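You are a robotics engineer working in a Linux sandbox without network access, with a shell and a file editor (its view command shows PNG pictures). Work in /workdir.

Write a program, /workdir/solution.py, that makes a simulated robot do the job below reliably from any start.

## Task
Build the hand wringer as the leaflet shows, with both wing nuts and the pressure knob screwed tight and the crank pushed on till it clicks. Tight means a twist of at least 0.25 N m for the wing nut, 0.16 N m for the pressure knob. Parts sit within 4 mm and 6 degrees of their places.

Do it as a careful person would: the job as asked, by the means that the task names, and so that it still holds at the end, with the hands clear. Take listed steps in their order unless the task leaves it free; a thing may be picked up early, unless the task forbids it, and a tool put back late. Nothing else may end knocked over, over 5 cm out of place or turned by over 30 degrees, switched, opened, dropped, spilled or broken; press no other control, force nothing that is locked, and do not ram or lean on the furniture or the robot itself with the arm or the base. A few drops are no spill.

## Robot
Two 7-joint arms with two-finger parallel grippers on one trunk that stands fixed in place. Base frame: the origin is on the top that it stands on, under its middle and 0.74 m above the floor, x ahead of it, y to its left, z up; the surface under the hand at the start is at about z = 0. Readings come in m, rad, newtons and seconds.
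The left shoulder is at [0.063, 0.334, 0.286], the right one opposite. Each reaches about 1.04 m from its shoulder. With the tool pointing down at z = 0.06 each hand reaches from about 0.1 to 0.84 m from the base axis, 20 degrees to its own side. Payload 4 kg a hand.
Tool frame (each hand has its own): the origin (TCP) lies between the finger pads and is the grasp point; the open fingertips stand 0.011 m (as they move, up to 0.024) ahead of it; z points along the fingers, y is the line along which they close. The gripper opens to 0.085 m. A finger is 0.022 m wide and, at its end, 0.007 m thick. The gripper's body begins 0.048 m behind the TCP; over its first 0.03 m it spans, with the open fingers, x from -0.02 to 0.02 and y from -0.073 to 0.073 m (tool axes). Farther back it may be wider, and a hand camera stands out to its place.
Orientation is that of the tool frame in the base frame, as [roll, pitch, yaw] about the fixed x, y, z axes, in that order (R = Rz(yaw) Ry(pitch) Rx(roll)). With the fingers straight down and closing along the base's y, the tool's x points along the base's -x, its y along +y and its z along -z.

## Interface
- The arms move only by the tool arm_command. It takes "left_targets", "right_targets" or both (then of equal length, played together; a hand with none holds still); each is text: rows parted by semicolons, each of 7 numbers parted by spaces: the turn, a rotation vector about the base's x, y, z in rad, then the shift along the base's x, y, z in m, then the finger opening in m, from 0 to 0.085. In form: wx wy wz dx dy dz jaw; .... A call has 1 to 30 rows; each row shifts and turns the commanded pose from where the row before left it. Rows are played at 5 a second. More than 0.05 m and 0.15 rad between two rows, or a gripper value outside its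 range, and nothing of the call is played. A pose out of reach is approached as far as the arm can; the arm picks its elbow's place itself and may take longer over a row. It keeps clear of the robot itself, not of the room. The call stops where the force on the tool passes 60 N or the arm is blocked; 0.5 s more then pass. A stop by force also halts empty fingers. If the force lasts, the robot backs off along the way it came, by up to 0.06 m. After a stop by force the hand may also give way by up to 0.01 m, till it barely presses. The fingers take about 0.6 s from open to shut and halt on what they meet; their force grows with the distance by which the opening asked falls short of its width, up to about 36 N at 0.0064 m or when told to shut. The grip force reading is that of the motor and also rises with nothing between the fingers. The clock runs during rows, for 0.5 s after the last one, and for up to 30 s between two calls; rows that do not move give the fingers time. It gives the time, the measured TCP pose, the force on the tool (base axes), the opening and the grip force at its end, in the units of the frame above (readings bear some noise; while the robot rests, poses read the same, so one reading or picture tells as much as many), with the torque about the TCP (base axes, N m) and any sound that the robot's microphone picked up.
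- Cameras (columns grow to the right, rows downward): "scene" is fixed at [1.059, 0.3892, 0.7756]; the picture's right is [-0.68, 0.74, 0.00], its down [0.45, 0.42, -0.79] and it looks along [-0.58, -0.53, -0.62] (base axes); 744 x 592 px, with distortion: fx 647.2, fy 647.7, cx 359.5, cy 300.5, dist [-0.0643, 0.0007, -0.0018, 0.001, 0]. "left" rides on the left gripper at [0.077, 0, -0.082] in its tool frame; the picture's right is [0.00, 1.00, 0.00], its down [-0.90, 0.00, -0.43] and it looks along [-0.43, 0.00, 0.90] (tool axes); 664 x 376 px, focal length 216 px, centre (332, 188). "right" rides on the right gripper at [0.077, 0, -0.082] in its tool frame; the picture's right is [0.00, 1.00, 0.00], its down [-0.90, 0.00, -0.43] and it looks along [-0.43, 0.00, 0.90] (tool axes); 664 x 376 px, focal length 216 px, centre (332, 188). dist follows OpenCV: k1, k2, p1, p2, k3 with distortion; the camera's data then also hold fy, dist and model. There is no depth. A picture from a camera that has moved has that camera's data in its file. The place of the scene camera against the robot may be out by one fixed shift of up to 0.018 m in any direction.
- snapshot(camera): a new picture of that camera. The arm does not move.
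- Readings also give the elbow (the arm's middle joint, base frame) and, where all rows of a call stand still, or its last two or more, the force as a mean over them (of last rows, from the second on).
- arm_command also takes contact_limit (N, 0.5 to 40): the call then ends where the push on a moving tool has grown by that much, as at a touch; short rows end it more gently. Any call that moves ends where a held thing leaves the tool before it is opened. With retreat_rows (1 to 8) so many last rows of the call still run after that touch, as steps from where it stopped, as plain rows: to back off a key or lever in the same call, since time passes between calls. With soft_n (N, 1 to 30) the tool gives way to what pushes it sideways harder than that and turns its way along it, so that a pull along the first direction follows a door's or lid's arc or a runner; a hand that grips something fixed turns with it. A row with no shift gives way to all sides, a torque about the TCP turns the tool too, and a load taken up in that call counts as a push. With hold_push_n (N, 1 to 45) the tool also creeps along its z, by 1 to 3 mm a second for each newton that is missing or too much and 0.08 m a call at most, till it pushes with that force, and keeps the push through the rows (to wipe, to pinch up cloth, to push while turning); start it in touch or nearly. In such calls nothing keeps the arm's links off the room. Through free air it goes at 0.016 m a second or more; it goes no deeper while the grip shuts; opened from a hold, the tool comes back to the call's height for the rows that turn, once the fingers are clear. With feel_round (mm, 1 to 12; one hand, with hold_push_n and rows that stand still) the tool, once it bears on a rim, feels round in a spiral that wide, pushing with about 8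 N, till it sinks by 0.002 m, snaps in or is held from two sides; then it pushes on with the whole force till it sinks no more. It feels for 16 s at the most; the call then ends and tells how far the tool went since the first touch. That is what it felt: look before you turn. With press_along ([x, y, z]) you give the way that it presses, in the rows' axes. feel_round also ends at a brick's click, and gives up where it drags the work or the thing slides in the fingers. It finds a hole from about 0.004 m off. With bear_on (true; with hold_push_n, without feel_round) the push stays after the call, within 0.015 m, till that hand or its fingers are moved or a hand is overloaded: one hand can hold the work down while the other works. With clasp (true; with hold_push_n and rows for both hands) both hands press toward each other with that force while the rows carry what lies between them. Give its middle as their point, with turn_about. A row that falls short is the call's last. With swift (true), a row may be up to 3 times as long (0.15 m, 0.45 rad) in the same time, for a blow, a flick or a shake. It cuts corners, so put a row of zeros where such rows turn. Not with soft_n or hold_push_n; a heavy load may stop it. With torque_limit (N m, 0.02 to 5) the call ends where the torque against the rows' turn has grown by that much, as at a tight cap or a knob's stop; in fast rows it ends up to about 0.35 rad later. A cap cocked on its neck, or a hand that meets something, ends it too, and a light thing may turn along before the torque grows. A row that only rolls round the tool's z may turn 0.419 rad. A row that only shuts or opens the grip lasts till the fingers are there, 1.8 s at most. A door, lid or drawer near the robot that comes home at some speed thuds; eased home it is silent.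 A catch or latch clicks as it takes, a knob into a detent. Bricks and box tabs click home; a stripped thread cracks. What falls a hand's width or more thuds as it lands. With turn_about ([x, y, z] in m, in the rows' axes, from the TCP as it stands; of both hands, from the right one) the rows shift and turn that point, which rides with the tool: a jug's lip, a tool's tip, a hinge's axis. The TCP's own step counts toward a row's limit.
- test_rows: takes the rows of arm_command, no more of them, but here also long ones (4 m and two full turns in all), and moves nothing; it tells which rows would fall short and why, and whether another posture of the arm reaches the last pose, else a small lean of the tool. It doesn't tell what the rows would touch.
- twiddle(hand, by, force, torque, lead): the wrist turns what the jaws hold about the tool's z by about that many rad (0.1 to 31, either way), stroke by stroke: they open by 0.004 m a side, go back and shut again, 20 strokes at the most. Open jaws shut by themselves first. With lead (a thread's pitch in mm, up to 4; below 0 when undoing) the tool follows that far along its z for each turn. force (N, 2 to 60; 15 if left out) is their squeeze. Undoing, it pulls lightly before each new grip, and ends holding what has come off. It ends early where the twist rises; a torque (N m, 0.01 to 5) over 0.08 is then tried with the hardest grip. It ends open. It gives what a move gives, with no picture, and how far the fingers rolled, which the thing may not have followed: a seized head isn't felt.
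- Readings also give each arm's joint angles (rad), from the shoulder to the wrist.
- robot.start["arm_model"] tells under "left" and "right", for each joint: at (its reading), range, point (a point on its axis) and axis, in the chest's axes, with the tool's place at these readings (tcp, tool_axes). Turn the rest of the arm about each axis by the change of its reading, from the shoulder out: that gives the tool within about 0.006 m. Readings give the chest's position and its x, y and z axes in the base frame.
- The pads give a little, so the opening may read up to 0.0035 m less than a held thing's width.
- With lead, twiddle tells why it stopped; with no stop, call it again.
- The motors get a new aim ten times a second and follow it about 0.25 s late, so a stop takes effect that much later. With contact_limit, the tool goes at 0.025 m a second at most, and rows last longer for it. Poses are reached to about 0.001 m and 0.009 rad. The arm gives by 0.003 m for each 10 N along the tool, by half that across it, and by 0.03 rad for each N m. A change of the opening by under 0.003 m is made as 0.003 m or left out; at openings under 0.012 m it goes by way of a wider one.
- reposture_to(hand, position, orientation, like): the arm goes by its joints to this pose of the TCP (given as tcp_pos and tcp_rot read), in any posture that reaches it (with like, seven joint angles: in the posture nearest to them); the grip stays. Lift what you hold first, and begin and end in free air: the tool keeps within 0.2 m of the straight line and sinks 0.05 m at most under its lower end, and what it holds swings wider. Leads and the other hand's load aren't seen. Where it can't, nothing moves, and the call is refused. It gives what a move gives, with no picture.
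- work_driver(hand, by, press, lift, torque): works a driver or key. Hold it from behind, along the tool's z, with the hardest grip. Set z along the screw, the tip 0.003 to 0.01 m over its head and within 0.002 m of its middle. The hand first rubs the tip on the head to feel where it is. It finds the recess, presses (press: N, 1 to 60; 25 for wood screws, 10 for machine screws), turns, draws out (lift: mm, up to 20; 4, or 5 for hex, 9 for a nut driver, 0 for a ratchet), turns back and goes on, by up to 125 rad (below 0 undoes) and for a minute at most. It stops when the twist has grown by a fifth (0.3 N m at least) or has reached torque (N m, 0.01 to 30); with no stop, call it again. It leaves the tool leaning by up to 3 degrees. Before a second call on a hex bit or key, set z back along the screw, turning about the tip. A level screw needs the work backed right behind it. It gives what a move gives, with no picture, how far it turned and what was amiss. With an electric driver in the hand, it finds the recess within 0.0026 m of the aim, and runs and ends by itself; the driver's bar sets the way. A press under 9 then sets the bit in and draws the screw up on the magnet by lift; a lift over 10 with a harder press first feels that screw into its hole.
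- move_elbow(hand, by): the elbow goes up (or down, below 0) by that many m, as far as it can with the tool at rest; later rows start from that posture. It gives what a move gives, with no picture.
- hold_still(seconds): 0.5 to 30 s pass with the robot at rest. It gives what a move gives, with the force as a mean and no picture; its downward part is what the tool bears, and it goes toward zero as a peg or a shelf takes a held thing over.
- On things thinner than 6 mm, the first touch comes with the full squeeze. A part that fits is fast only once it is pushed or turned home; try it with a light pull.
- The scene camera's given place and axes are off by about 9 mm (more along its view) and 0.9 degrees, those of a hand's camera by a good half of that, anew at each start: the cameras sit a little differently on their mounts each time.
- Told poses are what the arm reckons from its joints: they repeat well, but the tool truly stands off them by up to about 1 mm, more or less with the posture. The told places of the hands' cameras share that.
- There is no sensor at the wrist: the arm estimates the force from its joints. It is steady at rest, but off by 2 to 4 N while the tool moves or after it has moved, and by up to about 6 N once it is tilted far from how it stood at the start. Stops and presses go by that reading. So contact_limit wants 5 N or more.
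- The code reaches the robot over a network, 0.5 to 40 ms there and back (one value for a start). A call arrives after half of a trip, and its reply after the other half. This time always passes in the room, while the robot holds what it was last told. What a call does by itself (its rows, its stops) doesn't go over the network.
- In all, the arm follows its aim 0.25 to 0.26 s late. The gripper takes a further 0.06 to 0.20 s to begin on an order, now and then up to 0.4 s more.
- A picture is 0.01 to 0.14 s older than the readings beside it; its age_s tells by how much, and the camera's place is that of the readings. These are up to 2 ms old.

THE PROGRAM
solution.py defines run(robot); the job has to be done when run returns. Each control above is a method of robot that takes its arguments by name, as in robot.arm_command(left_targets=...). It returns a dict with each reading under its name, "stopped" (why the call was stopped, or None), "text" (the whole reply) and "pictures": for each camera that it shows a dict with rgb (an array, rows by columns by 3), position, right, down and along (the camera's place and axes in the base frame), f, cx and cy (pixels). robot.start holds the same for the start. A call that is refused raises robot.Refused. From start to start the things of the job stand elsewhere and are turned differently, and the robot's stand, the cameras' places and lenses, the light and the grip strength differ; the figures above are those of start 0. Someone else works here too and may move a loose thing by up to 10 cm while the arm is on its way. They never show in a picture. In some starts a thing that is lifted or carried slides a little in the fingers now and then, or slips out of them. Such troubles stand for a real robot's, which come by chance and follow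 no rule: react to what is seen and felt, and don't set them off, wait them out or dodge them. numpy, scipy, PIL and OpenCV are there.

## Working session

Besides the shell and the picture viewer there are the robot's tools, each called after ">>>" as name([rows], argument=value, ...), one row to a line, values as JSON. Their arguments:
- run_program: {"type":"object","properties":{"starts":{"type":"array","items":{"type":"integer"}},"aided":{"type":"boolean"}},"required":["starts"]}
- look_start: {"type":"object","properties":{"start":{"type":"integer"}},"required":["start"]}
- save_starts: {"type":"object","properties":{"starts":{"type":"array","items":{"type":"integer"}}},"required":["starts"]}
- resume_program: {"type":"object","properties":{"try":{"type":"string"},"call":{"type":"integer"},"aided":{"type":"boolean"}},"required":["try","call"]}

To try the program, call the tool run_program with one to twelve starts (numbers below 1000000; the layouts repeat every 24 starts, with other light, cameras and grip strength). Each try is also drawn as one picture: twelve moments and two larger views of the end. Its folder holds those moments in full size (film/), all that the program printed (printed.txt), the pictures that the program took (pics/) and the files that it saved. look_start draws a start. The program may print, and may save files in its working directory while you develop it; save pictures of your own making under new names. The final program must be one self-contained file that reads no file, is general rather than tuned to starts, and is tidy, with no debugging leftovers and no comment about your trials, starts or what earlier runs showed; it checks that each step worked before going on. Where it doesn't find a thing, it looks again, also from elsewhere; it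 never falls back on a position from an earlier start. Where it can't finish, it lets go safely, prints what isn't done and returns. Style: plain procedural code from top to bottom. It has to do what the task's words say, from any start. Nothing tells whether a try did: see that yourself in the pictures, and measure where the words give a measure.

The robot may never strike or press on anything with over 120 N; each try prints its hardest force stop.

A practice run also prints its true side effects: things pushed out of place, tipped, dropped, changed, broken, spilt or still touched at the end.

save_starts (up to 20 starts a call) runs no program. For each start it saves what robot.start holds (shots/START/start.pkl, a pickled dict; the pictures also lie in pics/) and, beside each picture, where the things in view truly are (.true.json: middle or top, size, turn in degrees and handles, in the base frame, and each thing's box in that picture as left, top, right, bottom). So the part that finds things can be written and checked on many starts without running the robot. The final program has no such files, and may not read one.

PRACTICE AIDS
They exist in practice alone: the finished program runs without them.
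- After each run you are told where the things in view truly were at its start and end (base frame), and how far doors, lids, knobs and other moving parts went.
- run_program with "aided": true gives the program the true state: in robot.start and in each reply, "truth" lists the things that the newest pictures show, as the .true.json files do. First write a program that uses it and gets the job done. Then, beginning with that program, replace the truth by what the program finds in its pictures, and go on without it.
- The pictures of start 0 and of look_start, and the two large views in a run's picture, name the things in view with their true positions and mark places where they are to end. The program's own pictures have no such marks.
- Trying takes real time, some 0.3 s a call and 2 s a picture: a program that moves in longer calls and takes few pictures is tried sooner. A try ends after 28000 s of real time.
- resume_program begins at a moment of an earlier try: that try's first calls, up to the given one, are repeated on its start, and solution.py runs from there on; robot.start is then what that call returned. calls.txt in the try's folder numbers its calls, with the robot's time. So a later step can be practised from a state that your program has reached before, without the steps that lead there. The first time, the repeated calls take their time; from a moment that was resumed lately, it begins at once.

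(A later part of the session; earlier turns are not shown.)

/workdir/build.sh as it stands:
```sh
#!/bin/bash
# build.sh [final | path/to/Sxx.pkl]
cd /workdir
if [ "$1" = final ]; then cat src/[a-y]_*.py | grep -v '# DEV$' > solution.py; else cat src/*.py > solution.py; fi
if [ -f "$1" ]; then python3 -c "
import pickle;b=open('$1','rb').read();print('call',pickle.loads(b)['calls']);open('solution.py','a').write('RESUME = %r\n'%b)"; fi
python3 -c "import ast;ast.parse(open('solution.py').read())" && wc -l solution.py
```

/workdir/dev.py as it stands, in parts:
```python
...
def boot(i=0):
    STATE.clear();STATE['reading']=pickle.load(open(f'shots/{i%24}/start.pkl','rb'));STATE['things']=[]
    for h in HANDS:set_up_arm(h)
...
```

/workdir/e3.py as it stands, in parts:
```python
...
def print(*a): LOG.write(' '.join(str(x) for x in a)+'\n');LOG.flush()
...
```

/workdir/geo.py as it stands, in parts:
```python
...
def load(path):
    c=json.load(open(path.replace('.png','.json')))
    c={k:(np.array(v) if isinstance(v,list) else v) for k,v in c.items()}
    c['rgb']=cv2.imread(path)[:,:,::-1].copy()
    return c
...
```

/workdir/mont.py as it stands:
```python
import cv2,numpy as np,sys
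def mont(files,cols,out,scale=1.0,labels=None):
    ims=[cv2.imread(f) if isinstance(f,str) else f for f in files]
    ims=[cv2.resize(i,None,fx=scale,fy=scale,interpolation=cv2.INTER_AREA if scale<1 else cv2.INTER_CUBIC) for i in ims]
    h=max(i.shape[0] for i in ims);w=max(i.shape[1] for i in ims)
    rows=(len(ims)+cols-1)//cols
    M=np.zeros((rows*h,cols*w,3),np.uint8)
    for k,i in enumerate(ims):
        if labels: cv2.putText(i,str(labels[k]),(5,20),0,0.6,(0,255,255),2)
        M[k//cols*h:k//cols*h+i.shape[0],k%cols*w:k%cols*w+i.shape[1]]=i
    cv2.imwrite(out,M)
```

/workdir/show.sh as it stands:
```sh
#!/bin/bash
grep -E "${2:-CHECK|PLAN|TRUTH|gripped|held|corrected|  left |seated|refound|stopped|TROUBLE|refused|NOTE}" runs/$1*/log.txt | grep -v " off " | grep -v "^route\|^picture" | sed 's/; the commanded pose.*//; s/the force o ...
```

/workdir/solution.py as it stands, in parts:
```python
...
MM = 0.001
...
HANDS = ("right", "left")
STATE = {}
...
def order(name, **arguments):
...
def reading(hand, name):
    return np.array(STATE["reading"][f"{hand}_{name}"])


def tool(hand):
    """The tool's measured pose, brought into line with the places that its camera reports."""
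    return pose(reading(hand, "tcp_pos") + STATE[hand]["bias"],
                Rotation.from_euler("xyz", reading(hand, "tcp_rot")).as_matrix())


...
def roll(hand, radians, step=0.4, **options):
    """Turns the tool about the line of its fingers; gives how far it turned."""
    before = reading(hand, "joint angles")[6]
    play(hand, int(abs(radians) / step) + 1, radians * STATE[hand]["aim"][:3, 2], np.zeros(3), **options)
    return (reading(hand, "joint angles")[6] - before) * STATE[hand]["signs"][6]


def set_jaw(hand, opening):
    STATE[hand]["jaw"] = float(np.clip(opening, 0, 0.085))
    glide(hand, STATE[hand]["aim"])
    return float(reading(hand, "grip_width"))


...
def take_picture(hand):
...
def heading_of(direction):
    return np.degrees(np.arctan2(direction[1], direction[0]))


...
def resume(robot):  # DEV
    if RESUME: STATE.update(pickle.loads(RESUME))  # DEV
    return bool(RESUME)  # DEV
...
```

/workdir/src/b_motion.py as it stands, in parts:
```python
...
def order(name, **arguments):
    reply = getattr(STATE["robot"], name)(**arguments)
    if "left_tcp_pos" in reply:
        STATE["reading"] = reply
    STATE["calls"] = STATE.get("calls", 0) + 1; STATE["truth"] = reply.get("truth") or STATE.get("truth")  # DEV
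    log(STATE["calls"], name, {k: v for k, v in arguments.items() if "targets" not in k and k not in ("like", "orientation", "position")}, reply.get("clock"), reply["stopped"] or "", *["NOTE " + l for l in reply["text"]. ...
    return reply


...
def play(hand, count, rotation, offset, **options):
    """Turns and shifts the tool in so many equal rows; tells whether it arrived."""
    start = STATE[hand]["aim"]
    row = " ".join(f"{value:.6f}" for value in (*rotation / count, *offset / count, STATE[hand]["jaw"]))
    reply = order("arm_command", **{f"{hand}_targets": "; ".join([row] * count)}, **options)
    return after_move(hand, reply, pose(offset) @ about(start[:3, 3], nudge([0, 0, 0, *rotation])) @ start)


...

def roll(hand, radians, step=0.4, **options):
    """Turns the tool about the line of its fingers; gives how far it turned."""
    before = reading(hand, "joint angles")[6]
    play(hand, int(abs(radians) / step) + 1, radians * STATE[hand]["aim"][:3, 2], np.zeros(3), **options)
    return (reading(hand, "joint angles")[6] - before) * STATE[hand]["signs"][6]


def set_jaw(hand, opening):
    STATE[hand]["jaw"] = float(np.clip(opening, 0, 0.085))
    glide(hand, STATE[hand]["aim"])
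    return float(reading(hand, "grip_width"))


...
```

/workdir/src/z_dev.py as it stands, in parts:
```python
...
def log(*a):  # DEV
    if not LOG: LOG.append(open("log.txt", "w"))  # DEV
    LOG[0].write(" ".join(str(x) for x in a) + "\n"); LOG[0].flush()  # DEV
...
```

```bash
cd /workdir; ./show.sh 011 | sed -n '/CHECKPOINT 9/,$p' | grep -v "row 8 \|NOTE creep" | cut -c1-150 | head -120
```

```text
CHECKPOINT 9 calls 320 clock 673.9 cpu 13
PLAN washer [('right', 0.0, 0.0), ('right', 1.2, 0.004)] [ 0.  0. -1.] [ 0.     0.    20.977]
refound washer 2.00 moved [ 0.073  0.118 -0.777] 0.4 low 15.0
  TRUTH 83 est-true [ 0.402  0.646 -0.667] yaw -0.3 89.0 tilt 0 true in frame [234.763  66.321  17.426]
  gripped washer 22.1 of 22.2
  held washer slid [ 0.138 -0.004  0.027] 0.0 0.88
  TRUTH 85 est-true [-0.068  0.157 -1.132] yaw 30.1 -61.0 tilt 0 true in frame [  19.71  -112.112  204.906]
  corrected [-0.465 -0.116 -0.084] 0.26
  left 3.9 short 0.004
  TRUTH 87 est-true [ 0.446  0.368 -0.471] yaw 30.1 -61.0 tilt 0 true in frame [  18.685 -112.152  178.907]
  seated washer [0.221 0.122 0.485] 0.0 0.90
CHECKPOINT 10 calls 344 clock 716.9 cpu 17
PLAN washer [('right', 0.0, 0.0), ('right', 1.3, 0.006)] [ 0.  0. -1.] [ 0.     0.    20.977]
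refound washer 1.98 moved [ 0.154 -0.003 -1.236] 0.4 low 14.7
  TRUTH 89 est-true [ 0.4    0.596 -1.003] yaw 0.5 89.0 tilt 0 true in frame [233.694  12.322  17.512]
  gripped washer 22.1 of 22.2
  held washer slid [-0.151 -0.014  0.842] 0.0 0.79
  TRUTH 91 est-true [ 0.014 -0.276 -0.36 ] yaw 0.1 -97.0 tilt 0 true in frame [-19.006 111.939 205.589]
  corrected [-0.102  0.078 -1.602] 0.15
  left 5.9 short 0.006
  TRUTH 93 est-true [-0.755 -0.554  0.344] yaw 0.1 -97.0 tilt 0 true in frame [-18.03  112.895 178.586]
  seated washer [0.215 0.343 0.982] 0.0 0.87
CHECKPOINT 11 calls 370 clock 770.6 cpu 22
PLAN wing nut [('right', 0.0, 0.0), ('right', 0.5, 0.0)] [ 0.  0. -1.] [ 0.     0.    27.393]
refound wing nut 2.40 moved [-0.146 -0.412 -2.206] 2.9 low -1.7
  TRUTH 95 est-true [-0.3   -0.116 -2.095] yaw 139.7 140.0 tilt 0 true in frame [164.603 -55.6    11.683]
  gripped wing nut 17.9 of 18.0
  held wing nut slid [-0.505  0.002  0.252] 0.1 0.79
  TRUTH 97 est-true [ 0.38  -0.128 -0.87 ] yaw 179.9 180.0 tilt 0 true in frame [  18.718 -112.096  213.907]
  corrected [-0.916  0.189 -0.669] 0.22
392 arm_command {'contact_limit': 8} 814.7 stopped in row 6 (right hand): FORCE
NOTE touch 7.072517514062571
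NOTE stroke 0 q7 -0.26 turned 3.10 left 6.4 [-0.01  0.16  0.01] [ 0.8 -1.4  4.4] 0.0179
NOTE stroke 1 q7 0.43 turned 1.96 left 2.6 [ 0.07  0.17 -0.03] [ 1.7 -0.4  7.6] 0.0179
401 arm_command {'hold_push_n': 6, 'torque_limit': 0.2} 843.3 stopped in row 4 (right hand): the torque grew by the amount asked
NOTE stroke 2 q7 0.07 turned 0.23 left -0.6 [ 0.05  0.   -0.07] [1.2 0.  0.8] 0.0168
411 arm_command {'hold_push_n': 6, 'torque_limit': 0.2} 860.1 stopped in row 14 (right hand): the torque grew by the amount asked
NOTE stroke 3 q7 -1.94 turned 1.50 left -0.7 [0.01 0.09 0.01] [ 1.5 -1.   1.1] 0.0163
419 arm_command {} 870.5 stopped in row 7 (right hand): the arm was blocked (upper arm on something outside)
NOTE stroke 4 q7 -2.09 turned 2.38 left 2.9 [0.2  0.26 0.09] [-0.9  4.8  7.1] 0.0168
NOTE stroke 5 q7 -2.12 turned 2.37 left 0.7 [ 0.29  0.2  -0.07] [-1.3  3.4  6.9] 0.0168
NOTE stroke 6 q7 -2.15 turned 2.36 left -1.2 [ 0.25  0.23 -0.03] [-0.6  1.4  5.3] 0.0163
433 arm_command {'hold_push_n': 6, 'torque_limit': 0.2} 912.6 stopped in row 6 (right hand): the torque grew by the amount asked
NOTE stroke 7 q7 -2.18 turned 0.55 left -2.3 [ 0.18  0.11 -0.08] [1.5 0.2 0.9] 0.0163
441 arm_command {} 922.1 stopped in row 5 (right hand): the arm was blocked (upper arm on something outside)
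NOTE stroke 8 q7 -2.42 turned 2.40 left -0.8 [ 0.17  0.03 -0.04] [1.  4.3 5.1] 0.0168
447 arm_command {'hold_push_n': 6, 'torque_limit': 0.2} 937.3 stopped in row 3 (right hand): the torque grew by the amount asked
NOTE stroke 9 q7 -2.44 turned 0.14 left -2.1 [ 0.    0.15 -0.06] [ 2.2  1.1 -0.7] 0.0163
455 arm_command {} 946.7 stopped in row 4 (right hand): the arm was blocked (upper arm on something outside)
457 arm_command {'hold_push_n': 6, 'torque_limit': 0.2} 952.1 stopped in row 14 (right hand): the torque grew by the amount asked
NOTE stroke 10 q7 -3.01 turned 1.52 left 1.4 [0.39 0.07 0.05] [ 1.3  0.2 -0.1] 0.038
465 arm_command {} 962.2 stopped in row 7 (right hand): the arm was blocked (upper arm on something outside)
467 arm_command {'hold_push_n': 6, 'torque_limit': 0.2} 965.7 stopped in row 2 (right hand): the torque grew by the amount asked
NOTE stroke 11 q7 -3.03 turned 0.50 left 5.0 [-0.03  0.03 -0.05] [0.8 0.9 0.6] 0.0168
475 arm_command {} 974.9 stopped in row 4 (right hand): the arm was blocked (upper arm on something outside)
NOTE stroke 12 q7 -3.05 turned 2.28 left 5.8 [0.05 0.04 0.01] [0.1 0.2 0.2] 0.0168
NOTE stroke 13 q7 -3.03 turned 2.42 left 4.7 [0.07 0.15 0.02] [ 0.6 -2.9  6.4] 0.0168
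491 arm_command {'hold_push_n': 6, 'torque_limit': 0.2} 1010.4 stopped in row 3 (right hand): the torque grew by the amount asked
NOTE stroke 14 q7 -3.03 turned 0.76 left 3.9 [0.01 0.34 0.1 ] [1.1 0.  0.1] 0.0168
501 arm_command {'hold_push_n': 6, 'torque_limit': 0.2} 1024.1 stopped in row 4 (right hand): the torque grew by the amount asked
NOTE stroke 15 q7 -3.06 turned 1.07 left 3.6 [0.05 0.05 0.04] [0.8 0.3 0.1] 0.038
511 arm_command {'hold_push_n': 6, 'torque_limit': 0.2} 1035.9 stopped in row 2 (right hand): the torque grew by the amount asked
NOTE stroke 16 q7 -3.06 turned 0.18 left 4.2 [-0.14  0.07  0.04] [1.  2.6 1.1] 0.0179
NOTE stroke 17 q7 -3.06 turned 2.44 left 2.7 [0.24 0.17 0.02] [ 3.  -4.   3.3] 0.0168
525 arm_command {'hold_push_n': 6, 'torque_limit': 0.2} 1060.3 stopped in row 10 (right hand): the torque grew by the amount asked
NOTE stroke 18 q7 -3.06 turned 0.92 left 0.1 [ 0.03 -0.04  0.01] [0.  0.9 0.1] 0.0173
  TRUTH 99 est-true [ 0.241 -0.157 -1.286] yaw 180.0 170.0 tilt 0 true in frame [  18.697 -112.133  190.907]
  seated wing nut [ 0.004  0.294 -0.179] 0.3 0.67
CHECKPOINT 12 calls 535 clock 1073.0 cpu 25
PLAN wing nut [('right', 0.5, 0.0), ('right', 0.5, 0.0)] [ 0.  0. -1.] [ 0.     0.    27.393]
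refound wing nut 2.48 moved [ 0.543  0.216 -1.664] 0.6 low -1.3
  TRUTH 101 est-true [ 0.384 -0.101 -1.692] yaw 93.0 93.0 tilt 0 true in frame [171.852 141.391  11.365]
  gripped wing nut 17.9 of 18.0
  held wing nut slid [0.01  0.047 0.078] 0.0 0.84
  TRUTH 103 est-true [ 0.264 -0.649 -0.819] yaw -0.1 0.0 tilt 0 true in frame [-18.998 111.953 214.589]
  corrected [-0.139  0.193 -0.91 ] 0.21
561 arm_command {'contact_limit': 8} 1132.9 stopped in row 6 (right hand): FORCE
NOTE touch 7.363947812433935
562 arm_command {'hold_push_n': 6, 'torque_limit': 0.2} 1137.0 stopped in row 5 (right hand): the torque grew by the amount asked
NOTE stroke 0 q7 -2.57 turned 1.41 left 7.1 [0.11 0.   0.01] [ 0.6 -0.7  1. ] 0.0179
NOTE stroke 1 q7 -2.77 turned 2.23 left 6.1 [0.06 0.12 0.16] [-1.1 -0.2  5.8] 0.0179
NOTE stroke 2 q7 -2.73 turned 2.26 left 1.9 [0.2  0.09 0.22] [-0.7 -0.1  7.3] 0.0168
NOTE stroke 3 q7 -2.73 turned 2.26 left -0.4 [0.09 0.15 0.07] [ 0.1 -1.4  6.5] 0.0163
584 arm_command {'hold_push_n': 6, 'torque_limit': 0.2} 1184.3 stopped in row 9 (right hand): the torque grew by the amount asked
NOTE stroke 4 q7 -2.68 turned 0.91 left -2.1 [0.12 0.15 0.12] [0.9 0.1 0.5] 0.0163
594 arm_command {'hold_push_n': 6, 'torque_limit': 0.2} 1199.5 stopped in row 12 (right hand): the torque grew by the amount asked
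NOTE stroke 5 q7 -3.06 turned 1.26 left -2.3 [-0.09  0.03  0.14] [1.2 0.7 0.9] 0.0375
604 arm_command {'hold_push_n': 6, 'torque_limit': 0.2} 1218.1 stopped in row 20 (right hand): the torque grew by the amount asked
NOTE stroke 6 q7 -3.06 turned 2.18 left -2.3 [ 0.04  0.   -0.03] [-0.5  1.1  0.1] 0.0168
NOTE stroke 7 q7 -3.06 turned 0.81 left -2.2 [ 0.2   0.1  -0.07] [ 1.1 -0.5  1.3] 0.0168
624 arm_command {'hold_push_n': 6, 'torque_limit': 0.2} 1247.5 stopped in row 14 (right hand): the torque grew by the amount asked
NOTE stroke 8 q7 -3.06 turned 1.43 left -2.9 [ 0.2  -0.06  0.01] [ 0.5 -1.   0.3] 0.0375
634 arm_command {'hold_push_n': 6, 'torque_limit': 0.2} 1260.6 stopped in row 7 (right hand): the torque grew by the amount asked
NOTE stroke 9 q7 -3.06 turned 0.64 left -2.4 [0.25 0.27 0.02] [0.6 0.5 0.4] 0.0168
644 arm_command {'hold_push_n': 6, 'torque_limit': 0.2} 1272.9 stopped in row 6 (right hand): the torque grew by the amount asked
NOTE stroke 10 q7 -3.06 turned 0.64 left -2.5 [ 0.25 -0.02  0.19] [ 0.4 -0.8  1.8] 0.0375
654 arm_command {'hold_push_n': 6, 'torque_limit': 0.2} 1285.9 stopped in row 6 (right hand): the torque grew by the amount asked
NOTE stroke 11 q7 -3.06 turned 0.56 left -2.4 [ 0.11  0.15 -0.08] [1.1 0.3 0. ] 0.0168
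664 arm_command {'hold_push_n': 6, 'torque_limit': 0.2} 1298.7 stopped in row 6 (right hand): the torque grew by the amount asked
NOTE stroke 12 q7 -3.06 turned 0.55 left -2.5 [-0.03  0.21  0.05] [0.3 0.1 1.1] 0.0168
NOTE stroke 13 q7 -3.06 turned 2.42 left -3.6 [ 0.14 -0.12  0.13] [-0.4 -3.9  4.6] 0.0373
NOTE stroke 14 q7 -3.06 turned 2.41 left -2.3 [-0.05  0.12  0.07] [ 1.5 -5.8  7.7] 0.0168
682 arm_command {'hold_push_n': 6, 'torque_limit': 0.2} 1333.4 stopped in row 2 (right hand): the torque grew by the amount asked
NOTE stroke 15 q7 -3.06 turned 0.15 left -2.4 [-0.04 -0.03 -0.15] [0.5 0.2 0.6] 0.0168
692 arm_command {'hold_push_n': 6, 'torque_limit': 0.2} 1346.3 stopped in row 6 (right hand): the torque grew by the amount asked
NOTE stroke 16 q7 -3.06 turned 0.59 left -2.5 [ 0.11  0.03 -0.06] [ 1.9 -0.8  0.7] 0.0163
702 arm_command {'hold_push_n': 6, 'torque_limit': 0.2} 1360.9 stopped in row 18 (right hand): the torque grew by the amount asked
NOTE stroke 17 q7 -3.06 turned 1.94 left -3.4 [0.14 0.08 0.13] [ 1.  -1.  -1.5] 0.0375
711 arm_command {} 1372.6 stopped in row 1 (right hand): the force on the tool passed its limit at 351 N (the readings are from after the stop)
TROUBLE the wing nut slipped out of the fingers
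refound wing nut 1.26 moved [ -99.279   91.59  -177.472] 16.1 low 10.6
PLAN wing nut [('right', 0.9, 0.0), ('right', 0.5, 0.0)] [ 0.  0. -1.] [ 0.     0.    27.393]
TROUBLE the wing nut wasn't found again
TROUBLE the wing nut wasn't found again
TROUBLE the wing nut wasn't found again
TROUBLE the wing nut wasn't found again
TROUBLE the wing nut wasn't found again
TROUBLE the wing nut wasn't found again
```

```bash
cd /workdir && sed -n '/^392 arm/,/^421 /p' runs/011_start0/log.txt | sed 's/; the commanded pose.*//' | cut -c1-190; sed -n '/^561 arm/,/^586 /p' runs/011_start0/log.txt | sed 's/; the commanded pose.*//' | grep -v "creep" | cut -c1-190 | tail -32;  sed -n '/^708 arm/,/^712 /p' runs/011_start0/log.txt | cut -c1-190
```

```text
392 arm_command {'contact_limit': 8} 814.7 stopped in row 6 (right hand): the force on the tool changed by as much as was asked
    right off [ 0.094 -0.543  7.073] 0.2 q [-0.255  0.086 -0.002  2.103 -0.002  0.949  0.255] F [ 0.8 -0.4 -0.3] T [0.21 0.09 0.07] w 17.9
NOTE touch 7.072517514062571
393 arm_command {'hold_push_n': 6, 'torque_limit': 0.2} 822.2 
    right off [ 0.8  0.1 -0.7] 0.5 q [-0.038  0.08   0.236  2.114 -0.028  0.941 -2.85 ] F [ 0.8 -1.4  4.4] T [-0.01  0.16  0.01] w 17.9
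NOTE stroke 0 q7 -0.26 turned 3.10 left 6.4 [-0.01  0.16  0.01] [ 0.8 -1.4  4.4] 0.0179
394 arm_command {} 823.8 
    right off [0.8 0.1 0. ] 0.4 q [-0.037  0.082  0.236  2.114 -0.028  0.942 -2.85 ] F [ 1.2  0.1 -0.1] T [0.05 0.12 0.  ] w 48.1
395 arm_command {} 826.9 
    right off [-0.1  0.1 -2.8] 0.2 q [-1.368  0.501 -1.524  2.084  0.567  1.1   -0.428] F [0.6 0.  0.6] T [-0.1   0.17 -0.01] w 48.1
396 arm_command {} 828.0 
    right off [-0.   0.1 -2.9] 0.3 q [-1.368  0.501 -1.524  2.084  0.567  1.1   -0.426] F [1.1 0.1 0. ] T [-0.14  0.2   0.03] w 17.9
397 arm_command {'hold_push_n': 6, 'torque_limit': 0.2} 836.4 
    right off [ 0.8  0.6 -3.8] 0.3 q [-0.939  0.154 -0.771  2.093  0.136  0.941 -2.382] F [ 1.7 -0.4  7.6] T [ 0.07  0.17 -0.03] w 17.9
NOTE stroke 1 q7 0.43 turned 1.96 left 2.6 [ 0.07  0.17 -0.03] [ 1.7 -0.4  7.6] 0.0179
398 arm_command {} 837.9 
    right off [ 0.8  0.6 -0.1] 0.3 q [-0.939  0.154 -0.771  2.093  0.136  0.941 -2.382] F [ 2.2  0.7 -0.2] T [ 0.08  0.16 -0.07] w 48.1
399 arm_command {} 840.9 
    right off [-0.3 -0.  -1.9] 0.5 q [-1.316  0.77  -1.742  2.094  0.792  1.306 -0.073] F [2.6 0.6 0.3] T [-0.06  0.25 -0.17] w 48.1
400 arm_command {} 842.0 
    right off [-0.   0.1 -2. ] 0.5 q [-1.314  0.77  -1.742  2.094  0.794  1.304 -0.073] F [2.4 0.5 0.2] T [-0.05  0.08 -0.18] w 17.9
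401 arm_command {'hold_push_n': 6, 'torque_limit': 0.2} 843.3 stopped in row 4 (right hand): the torque grew by the amount asked
    right off [ 0.6  0.2 -3.2] 142.7 q [-1.337  0.67  -1.656  2.093  0.723  1.213 -0.307] F [1.2 0.  0.8] T [ 0.05  0.   -0.07] w 16.8
NOTE stroke 2 q7 0.07 turned 0.23 left -0.6 [ 0.05  0.   -0.07] [1.2 0.  0.8] 0.0168
402 arm_command {} 844.4 
    right off [0. 0. 0.] 0.2 q [-1.339  0.66  -1.648  2.094  0.716  1.203 -0.333] F [1.2 0.1 0.8] T [ 0.07 -0.04 -0.04] w 16.8
NOTE creep 0.03 [ 0.07 -0.04 -0.04] 0.0168
403 arm_command {} 845.5 
    right off [0. 0. 0.] 0.3 q [-1.342  0.646 -1.639  2.096  0.707  1.192 -0.361] F [0.5 0.5 1.3] T [-0.05 -0.06 -0.05] w 16.8
NOTE creep 0.03 [-0.05 -0.06 -0.05] 0.0168
404 arm_command {} 846.6 
    right off [ 0.1 -0.1  0. ] 0.3 q [-1.34   0.639 -1.627  2.091  0.696  1.187 -0.384] F [0.6 0.8 1.2] T [-0.24 -0.03 -0.1 ] w 16.8
NOTE creep 0.02 [-0.24 -0.03 -0.1 ] 0.0168
405 arm_command {} 847.7 
    right off [ 0.  -0.1  0. ] 0.3 q [-1.342  0.625 -1.616  2.091  0.686  1.176 -0.415] F [1.7 1.1 0.4] T [-0.12  0.09 -0.06] w 16.8
NOTE creep 0.03 [-0.12  0.09 -0.06] 0.0168
406 arm_command {} 848.8 
    right off [ 0.1 -0.1 -0.1] 0.4 q [-1.342  0.625 -1.614  2.091  0.684  1.176 -0.45 ] F [1.5 0.7 0.9] T [-0.11  0.06 -0.09] w 16.8
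NOTE creep 0.04 [-0.11  0.06 -0.09] 0.0168
407 arm_command {} 849.9 
    right off [ 0.1 -0.1 -0.1] 0.4 q [-1.344  0.613 -1.606  2.091  0.675  1.168 -0.475] F [1.2 0.8 1.1] T [-0.17  0.01 -0.07] w 16.8
NOTE creep 0.02 [-0.17  0.01 -0.07] 0.0168
408 arm_command {} 850.8 
    right off [ 0.1 -0.1 -0.1] 0.4 q [-1.344  0.613 -1.606  2.091  0.675  1.168 -0.475] F [1.3 0.5 1. ] T [-0.18  0.05 -0.09] w 48.3
409 arm_command {} 853.8 
    right off [-0.1 -0.5  1.1] 0.4 q [-0.997  1.33  -2.21   2.098  1.011  1.962  1.943] F [1.5 0.2 0.5] T [ 0.1   0.07 -0.09] w 48.3
410 arm_command {} 855.6 
    right off [-0.3  0.2  0.9] 0.5 q [-0.995  1.326 -2.208  2.101  1.011  1.958  1.937] F [1.5 0.7 0.9] T [ 0.22  0.07 -0.06] w 16.8
411 arm_command {'hold_push_n': 6, 'torque_limit': 0.2} 860.1 stopped in row 14 (right hand): the torque grew by the amount asked
    right off [-0.4 -0.3 -0.1] 70.1 q [-1.257  0.901 -1.836  2.094  0.874  1.44   0.433] F [ 1.5 -1.   1.1] T [0.01 0.09 0.01] w 16.3
NOTE stroke 3 q7 -1.94 turned 1.50 left -0.7 [0.01 0.09 0.01] [ 1.5 -1.   1.1] 0.0163
412 arm_command {} 861.2 
    right off [0. 0. 0.] 0.2 q [-1.26   0.892 -1.829  2.094  0.869  1.429  0.405] F [ 0.8 -0.4  1.1] T [ 0.13 -0.04  0.05] w 16.3
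NOTE creep 0.03 [ 0.13 -0.04  0.05] 0.0163
413 arm_command {} 862.3 
    right off [0. 0. 0.] 0.4 q [-1.264  0.881 -1.822  2.094  0.864  1.421  0.377] F [ 1.5 -0.2  1. ] T [ 0.11  0.16 -0.02] w 16.3
NOTE creep 0.03 [ 0.11  0.16 -0.02] 0.0163
414 arm_command {} 863.4 
    right off [0. 0. 0.] 0.1 q [-1.269  0.871 -1.812  2.093  0.857  1.408  0.344] F [ 1.9 -1.4  0.8] T [0.37 0.24 0.08] w 16.3
NOTE creep 0.03 [0.37 0.24 0.08] 0.0163
415 arm_command {} 864.5 
    right off [0. 0. 0.] 0.2 q [-1.272  0.86  -1.805  2.093  0.852  1.398  0.316] F [ 3.2 -0.3  0.4] T [0.19 0.35 0.07] w 16.3
NOTE creep 0.03 [0.19 0.35 0.07] 0.0163
416 arm_command {} 865.6 
    right off [0. 0. 0.] 0.4 q [-1.276  0.85  -1.796  2.093  0.846  1.388  0.288] F [ 2.7 -0.9  1.4] T [0.27 0.22 0.13] w 16.3
NOTE creep 0.03 [0.27 0.22 0.13] 0.0163
417 arm_command {} 866.7 
    right off [0. 0. 0.] 0.3 q [-1.279  0.84  -1.787  2.093  0.84   1.377  0.257] F [ 0.9 -0.1  0.6] T [0.13 0.01 0.11] w 16.3
NOTE creep 0.03 [0.13 0.01 0.11] 0.0163
418 arm_command {} 867.8 
    right off [ 0.   0.  -0.1] 0.3 q [-1.279  0.84  -1.787  2.093  0.84   1.377  0.257] F [1.1 0.  0.6] T [0.13 0.01 0.07] w 48.3
419 arm_command {} 870.5 stopped in row 7 (right hand): the arm was blocked (upper arm on something outside)
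    right off [ 0.3 -1.1  2.9] 46.8 q [-0.984  1.335 -2.224  2.098  1.009  1.983  2.089] F [ 0.7  0.6 -0.7] T [ 0.14 -0.02 -0.07] w 48.3
420 arm_command {} 872.3 
    right off [0.  1.8 1.5] 0.3 q [-0.984  1.332 -2.227  2.098  1.005  1.979  2.089] F [-0.2  3.6  1.8] T [ 0.27 -0.16  0.  ] w 16.8
421 arm_command {'hold_push_n': 6, 'torque_limit': 0.2} 878.7 
    right off [ 0.2 -0.1 -1. ] 0.6 q [-0.513  0.291 -1.278  2.086  0.333  0.998  0.546] F [-1.1 -0.2  5.8] T [0.06 0.12 0.16] w 17.9
NOTE stroke 1 q7 -2.77 turned 2.23 left 6.1 [0.06 0.12 0.16] [-1.1 -0.2  5.8] 0.0179
573 arm_command {} 1155.6 
    right off [ 0.2 -0.1  0. ] 0.6 q [-0.513  0.291 -1.278  2.086  0.333  0.998  0.546] F [ 0.9  0.8 -0.4] T [0.07 0.06 0.12] w 48.1
574 arm_command {} 1158.4 
    right off [-0.1  0.3 -2. ] 0.3 q [-0.353  1.117 -2.032  2.1    0.953  1.689  2.728] F [ 0.1  0.7 -0.1] T [ 0.11 -0.07  0.06] w 48.1
575 arm_command {} 1159.5 
    right off [-0.2  0.3 -2.1] 0.4 q [-0.353  1.117 -2.032  2.1    0.953  1.689  2.726] F [-0.1  0.7  0.2] T [0.11 0.07 0.1 ] w 17.9
576 arm_command {'hold_push_n': 6, 'torque_limit': 0.2} 1164.8 
    right off [ 0.1  0.1 -4.2] 0.4 q [-0.525  0.337 -1.33   2.093  0.391  1.004  0.469] F [-0.7 -0.1  7.3] T [0.2  0.09 0.22] w 16.8
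NOTE stroke 2 q7 -2.73 turned 2.26 left 1.9 [0.2  0.09 0.22] [-0.7 -0.1  7.3] 0.0168
577 arm_command {} 1166.3 
    right off [0.1 0.1 0. ] 0.4 q [-0.525  0.337 -1.33   2.093  0.391  1.004  0.469] F [1.1 0.9 0.4] T [0.19 0.03 0.2 ] w 47.6
578 arm_command {} 1169.2 
    right off [ 0.7  0.  -1.2] 0.3 q [-0.353  1.117 -2.019  2.105  0.96   1.682  2.731] F [0.3 0.4 0.1] T [0.06 0.06 0.05] w 47.6
579 arm_command {} 1170.2 
    right off [-0.1  0.2 -1.3] 0.4 q [-0.353  1.117 -2.019  2.105  0.956  1.681  2.731] F [-1.9  0.6  0.7] T [0.15 0.18 0.07] w 16.8
580 arm_command {'hold_push_n': 6, 'torque_limit': 0.2} 1175.4 
    right off [-0.4  0.4 -2.3] 0.2 q [-0.522  0.333 -1.325  2.103  0.396  0.988  0.466] F [ 0.1 -1.4  6.5] T [0.09 0.15 0.07] w 16.3
NOTE stroke 3 q7 -2.73 turned 2.26 left -0.4 [0.09 0.15 0.07] [ 0.1 -1.4  6.5] 0.0163
581 arm_command {} 1176.9 
    right off [-0.4  0.3  0. ] 0.2 q [-0.522  0.333 -1.325  2.103  0.394  0.988  0.468] F [ 1.7 -0.2 -0.3] T [0.15 0.06 0.04] w 48.3
582 arm_command {} 1179.8 
    right off [ 0.5 -0.5 -2. ] 0.3 q [-0.323  1.166 -2.053  2.112  0.977  1.735  2.686] F [0.5 0.  0. ] T [ 0.16 -0.02 -0.04] w 48.3
583 arm_command {} 1181.4 
    right off [-0.2  0.  -1.5] 0.2 q [-0.323  1.162 -2.051  2.11   0.974  1.731  2.681] F [-1.5  2.   0.2] T [ 0.22 -0.01 -0.09] w 16.3
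584 arm_command {'hold_push_n': 6, 'torque_limit': 0.2} 1184.3 stopped in row 9 (right hand): the torque grew by the amount asked
    right off [-0.1  0.1 -1.7] 113.9 q [-0.461  0.895 -1.838  2.108  0.873  1.429  1.775] F [0.9 0.1 0.5] T [0.12 0.15 0.12] w 16.3
NOTE stroke 4 q7 -2.68 turned 0.91 left -2.1 [0.12 0.15 0.12] [0.9 0.1 0.5] 0.0163
585 arm_command {} 1185.4 
    right off [0. 0. 0.] 0.0 q [-0.464  0.887 -1.831  2.108  0.867  1.419  1.745] F [ 0.5  0.8 -0.3] T [0.02 0.1  0.14] w 16.3
586 arm_command {} 1186.5 
708 arm_command {} 1367.5 
    right off [-0.2 -0.4 -0.1] 0.3 q [-0.492  0.794 -1.749  2.105  0.817  1.332  0.949] F [-1.6 -1.3  0.1] T [0.16 0.04 0.07] w 37.5
NOTE creep 0.03 [0.16 0.04 0.07] 0.0375
709 arm_command {} 1368.4 
    right off [ 0.3  0.5 -0.1] 0.3 q [-0.489  0.794 -1.747  2.101  0.819  1.332  0.949] F [ 0.5  0.7 -0.8] T [0.1  0.01 0.02] w 48.3
710 arm_command {} 1371.4 
    right off [-2.9  0.7 -0.5] 24.0 q [-0.127  1.388 -2.272  2.122  1.005  2.049  3.058] F [ 0.8 -0.4  0.1] T [ 0.26 -0.15 -0.06] w 48.3
711 arm_command {} 1372.6 stopped in row 1 (right hand): the force on the tool passed its limit at 351 N (the readings are from after the stop); the commanded pose is now the measured one
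    right off [ 7.3 -8.9 14.2] 1.6 q [-0.152  1.351 -2.285  2.101  0.99   2.068  3.079] F [ 0.8  0.2 -0.2] T [ 0.14  0.09 -0.05] w 10.3
712 arm_command {'hold_push_n': 6, 'torque_limit': 0.2} 1373.7 
```

```bash
cd /workdir && cat > exp.sh <<'EOF'
#!/bin/bash
# exp.sh state.pkl experiment.py
cd /workdir; ./build.sh $1 >/dev/null; cat $2 >> solution.py; python3 -c "import ast;ast.parse(open('solution.py').read())"; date
EOF
chmod +x exp.sh; cat > x1.py <<'EOF'

def begin(robot):
    STATE.clear(); STATE.update(robot=robot, reading=robot.start); resume(robot)
    for h in HANDS: STATE[h]["aim"] = tool(h)
def note(tag, hand="right", kind="wing nut"):
    take_picture(hand)
    t = [(t["centre"], t.get("yaw"), t.get("tilt")) for t in STATE["truth"] if t["name"] == kind and t["centre"][2] > 0.1]
    print(tag, "t %.0f" % STATE["reading"]["clock"], t, "z %.1f yaw %.0f" % (tool(hand)[2, 3] / MM, heading_of(tool(hand)[:3, 0])), reading(hand, "joint angles"), "w %.1f" % (reading(hand, "grip_width") / MM), reading(hand, "ft_torque"), reading(hand, "wrist_force"))
def run(robot):
    begin(robot); h = "right"; STATE[h]["jaw"] = 0.010
    note("start")
    roll(h, np.pi, 0.15, hold_push_n=4); note("fwd")
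    print(STATE["reading"]["text"])
    set_jaw(h, 0.048); note("open")
    roll(h, -np.pi, 0.15); note("back")
    set_jaw(h, 0.010)
    roll(h, np.pi, 0.15); note("fwd plain")
    set_jaw(h, 0.048); note("open")
    roll(h, -np.pi, 0.25); note("back")
    set_jaw(h, 0.010)
    r = order("twiddle", hand=h, by=3.0, force=20, lead=1.25, torque=0.3); print(r["text"][:600]); note("twiddle")
EOF
./exp.sh runs/011_start0/S11.pkl x1.py
```

```text
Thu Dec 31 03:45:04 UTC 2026
```

>>> resume_program(try="011_start0", call=392, aided=true)

```text
start 0: the program ran to its end; ended at 854 s after 17 calls; force stops 0; side effects: none; picture: runs/012_start0/film.png
truly, at the start (base frame, m): drip pan middle [0.475, 0.198, 0.011], turned 157.0 degrees; lower bearing middle [0.453, -0.41, 0.013], turned 70.0 degrees; upper bearing middle [0.571, -0.595, 0.013], turned 24.0 degrees; lower bearing middle [0.369, -0.457, 0.013], turned -27.0 degrees; upper bearing middle [0.548, -0.53, 0.013], turned 165.0 degrees; lower roller middle [0.364, -0.537, 0.026], turned 93.0 degrees; upper roller middle [0.386, -0.616, 0.026], turned 93.0 degrees; leaf spring middle [0.372, 0.064, 0.01], turned 178.0 degrees; top bar middle [0.356, -0.77, 0.01], turned 15.0 degrees; wringer washer middle [0.559, -0.277, 0.017], turned 89.0 degrees; wringer washer middle [0.56, -0.223, 0.017], turned 89.0 degrees; feed board middle [0.312, -0.044, 0.006], turned -162.0 degrees; wing nut middle [0.497, -0.148, 0.011], turned 93.0 degrees; wing nut middle [0.49, -0.345, 0.011], turned 140.0 degrees; pressure knob middle [0.47, -0.253, 0.017], turned 14.0 degrees; wringer crank middle [0.56, 0.022, 0.012], turned 163.0 degrees
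truly, at the end (base frame, m): drip pan middle [0.325, -0.29, 0.027], turned 90.0 degrees; lower bearing middle [0.326, -0.402, 0.069], turned 90.0 degrees; upper bearing middle [0.325, -0.178, 0.125], turned 90.0 degrees; lower bearing middle [0.325, -0.178, 0.069], turned 90.0 degrees; upper bearing middle [0.325, -0.402, 0.127], turned -90.0 degrees; lower roller middle [0.326, -0.273, 0.078], turned 0.0 degrees; upper roller middle [0.324, -0.29, 0.117], turned -180.0 degrees; leaf spring middle [0.326, -0.29, 0.149], turned -90.0 degrees; top bar middle [0.325, -0.289, 0.175], turned -90.0 degrees; wringer washer middle [0.307, -0.178, 0.178], turned -113.0 degrees; wringer washer middle [0.344, -0.401, 0.178], turned -82.0 degrees; feed board middle [0.312, -0.044, 0.006], turned -162.0 degrees; wing nut middle [0.497, -0.148, 0.011], turned 93.0 degrees; wing nut middle [0.344, -0.402, 0.196], turned 103.0 degrees; pressure knob middle [0.47, -0.253, 0.017], turned 14.0 degrees; wringer crank middle [0.56, 0.022, 0.012], turned 163.0 degrees
-3.4]
fwd t 820 [([0.344, -0.402, 0.197], 1.0, 0)] z 209.4 yaw -180 [-0.035  0.079  0.223  2.122 -0.01   0.929 -2.876] w 17.9 [0.06 0.09 0.21] [ 3.4 -2.5  3.5]
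clock: 819.6
left_tcp_pos: [0.2842, 0.5345, 0.3607]
left_tcp_rot: [3.14, -0.002, 1.571]
left_wrist_force: [0.1, 1.1, -0.5]
left_ft_torque: [-0.18, 0.04, -0.07]
left_grip_width: 0.0851
left_gripper_force: 0.0
left_joint angles: [-0.593, -0.028, 0.147, 1.714, 0.005, 1.452, -0.831]
left_elbow: [0.048, 0.3288, 0.706]
right_tcp_pos: [0.3443, -0.4016, 0.2107]
right_tcp_rot: [-3.129, 0.011, -3.138]
right_wrist_force: [3.4, -2.5, 3.5]
right_ft_torque: [0.06, 0.09, 0.21]
right_grip_width: 0.0179
right_gripper_force: 24.1
right_joint angles: [-0.035, 0.079, 0.223, 2.122, -0.01, 0.929, -2.876]
right_elbow: [0.0939, -0.3369, 0.705]
right joints allow a turn about the tool's z of: [0.175, -5.934]
chest position: [-0.0, 0.0001, 0.2859]
chest axes: [[1.0, 0.0, 0.0], [0.0, 1.0, 0.0], [0.0, 0.0, 1.0]]
open t 821 [([0.344, -0.402, 0.197], 1.0, 0)] z 209.2 yaw 180 [-0.035  0.079  0.223  2.122 -0.012  0.93  -2.876] w 48.1 [0.08 0.04 0.22] [ 1.3 -0.2  0.7]
back t 826 [([0.344, -0.402, 0.197], 1.0, 0)] z 207.1 yaw 0 [-0.234  0.093  0.019  2.112 -0.002  0.935  0.255] w 48.1 [0.   0.17 0.01] [1.9 0.1 0. ]
fwd plain t 832 [([0.344, -0.402, 0.196], -178.0, 0)] z 206.1 yaw 180 [-0.017  0.082  0.246  2.126 -0.019  0.922 -2.871] w 17.9 [ 0.02  0.14 -0.05] [ 3.1 -2.1  0.8]
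open t 833 [([0.344, -0.402, 0.196], -178.0, 0)] z 207.2 yaw -180 [-0.017  0.079  0.244  2.126 -0.019  0.925 -2.866] w 48.1 [ 0.06  0.23 -0.14] [1.9 0.2 0.3]
back t 836 [([0.344, -0.402, 0.196], -178.0, 0)] z 207.5 yaw 0 [-1.353  0.391 -1.405  2.084  0.452  1.031 -0.279] w 48.1 [-0.02  0.15 -0.19] [ 1.9  0.4 -0.7]
clock: 854.2
left_tcp_pos: [0.2843, 0.5345, 0.3607]
left_tcp_rot: [3.14, -0.002, 1.571]
left_wrist_force: [0.1, 1.1, -0.6]
left_mean force: [0.09, 1.12, -0.55]
left_ft_torque: [-0.17, 0.05, -0.08]
left_grip_width: 0.0851
left_gripper_force: 0.0
left_joint angles: [-0.592, -0.028, 0.147, 1.714, 0.005, 1.452, -0.831]
left_elbow: [0.048, 0.3288, 0.706]
right_tcp_pos: [0.3447, -0.4019, 0.2085]
right_tcp_rot: [-3.136, 0.0, -0.908]
right_wrist_force: [0.2, 1.4, 0.3]
right_mean force: [0.26, 1.47, 0.32]
right_ft_torque: [-0.2, -0.12, -0.04]
right_grip_width: 0.0281
right_gripper_force: 0.1
right_join
twiddle t 854 [([0.344, -0.402, 0.196], 103.0, 0)] z 205.5 yaw -52 [-0.99   0.162 -0.824  2.091  0.143  0.941 -0.819] w 28.1 [-0.2  -0.12 -0.04] [0.2 1.4 0.3]
```

```bash
cd /workdir; cat runs/012_start0/log.txt | grep -v picture | cut -c1-330 | tail -12; python3 - <<'EOF'
exec(open('dev.py').read())
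boot(0)
import glob
fs=sorted(glob.glob('runs/012_start0/P*.pkl'));ims=[]
for f in fs[::1]:
    d=pickle.load(open(f,'rb'));im=cv2.imdecode(d['shot']['rgb'],1)[:,:,::-1];ims.append(np.ascontiguousarray(im[150:330,242:422]))
mont(ims,4,'v/a.png',2.2)
EOF
```

```text
    right off [ 0.5  0.4 -3. ] 0.5 q [-0.017  0.082  0.246  2.126 -0.019  0.922 -2.871] F [ 3.1 -2.1  0.8] T [ 0.02  0.14 -0.05] w 17.9
380 snapshot {'camera': 'right'} None 
381 arm_command {} 832.9 
    right off [-0.3  1.1 -1.9] 0.4 q [-0.017  0.079  0.244  2.126 -0.019  0.925 -2.866] F [1.9 0.2 0.3] T [ 0.06  0.23 -0.14] w 48.1
382 snapshot {'camera': 'right'} None 
383 arm_command {} 836.1 
    right off [ 0.3  0.3 -1.7] 0.3 q [-1.353  0.391 -1.405  2.084  0.452  1.031 -0.279] F [ 1.9  0.4 -0.7] T [-0.02  0.15 -0.19] w 48.1
384 snapshot {'camera': 'right'} None 
385 arm_command {} 837.3 
    right off [-0.6  0.3 -2.7] 0.3 q [-1.351  0.391 -1.403  2.087  0.456  1.028 -0.279] F [-0.1 -2.2 -0.2] T [ 0.13  0.07 -0.06] w 17.9
386 twiddle {'hand': 'right', 'by': 3.0, 'force': 20, 'lead': 1.25, 'torque': 0.3} 854.2  NOTE clock: 854.2 NOTE chest position: [-0.0, 0.0001, 0.2859] NOTE chest axes: [[1.0, 0.0, 0.0], [0.0, 1.0, 0.0], [0.0, 0.0, 1.0]] NOTE fingers rolled: 3.002 NOTE strokes: 3
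387 snapshot {'camera': 'right'} None 
```

View /workdir/v/a.png

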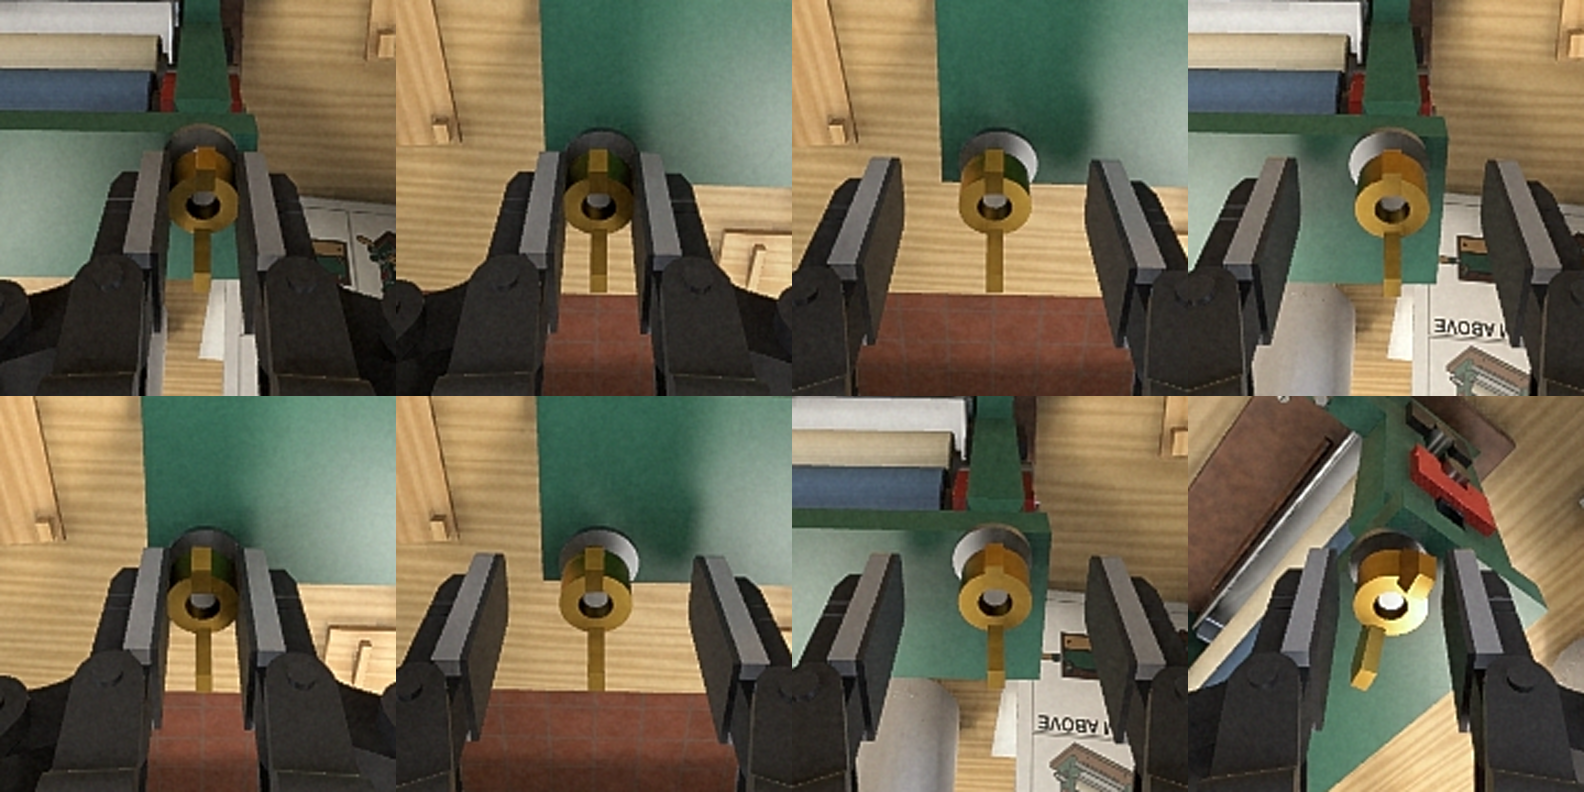

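```bash
cd /workdir && python3 - <<'EOF'
p='/workdir/src/b_motion.py';s=open(p).read()
s=s.replace('''if "sound" in l or "heard" in l or name == "twiddle" and "_" not in l]''','''if not l.startswith(("left_", "right_", "clock", "chest", "right joints", "left joints", "stopped")) and name != "snapshot"]''')
i=s.index('def roll(');j=s.index('def set_jaw(')
s=s[:i]+'''def roll(hand, radians, ahead=0.0, step=0.17, **options):
    """Turns the tool about the line of its fingers, slowly enough for the wrist alone to follow."""
    z = STATE[hand]["aim"][:3, 2]
    return play(hand, int(abs(radians) / step) + 1, radians * z, ahead * z, **options)


'''+s[j:]
open(p,'w').write(s)
EOF
cat > x0.py <<'EOF'

def begin(robot):
    STATE.clear(); STATE.update(robot=robot, reading=robot.start); resume(robot)
    for h in HANDS: STATE[h]["aim"] = tool(h)
def note(tag, hand="right", kind="wing nut", pic=True):
    if pic: take_picture(hand)
    t = [(t["centre"][2], t.get("yaw")) for t in STATE["truth"] if t["name"] == kind and t["centre"][2] > 0.1] if pic else ""
    log("NOTE", tag, "t %.0f" % STATE["reading"]["clock"], t, "z %.1f yaw %.0f" % (tool(hand)[2, 3] / MM, heading_of(tool(hand)[:3, 0])), reading(hand, "joint angles")[[2, 6]], "w %.1f" % (reading(hand, "grip_width") / MM), reading(hand, "gripper_force"), "T", reading(hand, "ft_torque")[2], "F", reading(hand, "wrist_force")[2])
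EOF
cat x0.py - > x1.py <<'EOF'
def run(robot):
    begin(robot); h = "right"; STATE[h]["jaw"] = 0.010
    set_jaw(h, 0.048); roll(h, -1.3 * 0); set_jaw(h, 0.0)
    note("start")
    for k in range(18):
        ok = roll(h, np.pi, 0.0012, torque_limit=0.3); note("fwd %d" % k, pic=k > 6 or k == 3)
        if STATE["reading"]["stopped"]:
            break
        set_jaw(h, 0.048)
        roll(h, -np.pi, -0.0006)
        set_jaw(h, 0.0)
    for k in range(14):
        if reading(h, "joint angles")[6] < -2.9: break
        roll(h, 0.1, 0, 0.05); note("creep %d" % k)
EOF
./exp.sh runs/011_start0/S11.pkl x1.py
```

```text
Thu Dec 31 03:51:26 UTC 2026
```

>>> resume_program(try="011_start0", call=392, aided=true)

```text
start 0: the program ran to its end; ended at 836 s after 33 calls; force stops 0; side effects: wr nut1 is still touched; picture: runs/013_start0/film.png
truly, at the start (base frame, m): drip pan middle [0.475, 0.198, 0.011], turned 157.0 degrees; lower bearing middle [0.453, -0.41, 0.013], turned 70.0 degrees; upper bearing middle [0.571, -0.595, 0.013], turned 24.0 degrees; lower bearing middle [0.369, -0.457, 0.013], turned -27.0 degrees; upper bearing middle [0.548, -0.53, 0.013], turned 165.0 degrees; lower roller middle [0.364, -0.537, 0.026], turned 93.0 degrees; upper roller middle [0.386, -0.616, 0.026], turned 93.0 degrees; leaf spring middle [0.372, 0.064, 0.01], turned 178.0 degrees; top bar middle [0.356, -0.77, 0.01], turned 15.0 degrees; wringer washer middle [0.559, -0.277, 0.017], turned 89.0 degrees; wringer washer middle [0.56, -0.223, 0.017], turned 89.0 degrees; feed board middle [0.312, -0.044, 0.006], turned -162.0 degrees; wing nut middle [0.497, -0.148, 0.011], turned 93.0 degrees; wing nut middle [0.49, -0.345, 0.011], turned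 140.0 degrees; pressure knob middle [0.47, -0.253, 0.017], turned 14.0 degrees; wringer crank middle [0.56, 0.022, 0.012], turned 163.0 degrees
truly, at the end (base frame, m): drip pan middle [0.325, -0.29, 0.027], turned 90.0 degrees; lower bearing middle [0.326, -0.402, 0.069], turned 90.0 degrees; upper bearing middle [0.325, -0.178, 0.125], turned 90.0 degrees; lower bearing middle [0.325, -0.178, 0.069], turned 90.0 degrees; upper bearing middle [0.325, -0.402, 0.127], turned -90.0 degrees; lower roller middle [0.326, -0.273, 0.078], turned 0.0 degrees; upper roller middle [0.324, -0.29, 0.117], turned -180.0 degrees; leaf spring middle [0.326, -0.29, 0.149], turned -90.0 degrees; top bar middle [0.325, -0.289, 0.175], turned -90.0 degrees; wringer washer middle [0.307, -0.178, 0.178], turned -113.0 degrees; wringer washer middle [0.344, -0.401, 0.178], turned -82.0 degrees; feed board middle [0.312, -0.044, 0.006], turned -162.0 degrees; wing nut middle [0.497, -0.148, 0.011], turned 93.0 degrees; wing nut middle [0.344, -0.402, 0.197], turned 36.0 degrees; pressure knob middle [0.47, -0.253, 0.017], turned 14.0 degrees; wringer crank middle [0.56, 0.022, 0.012], turned 163.0 degrees
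```

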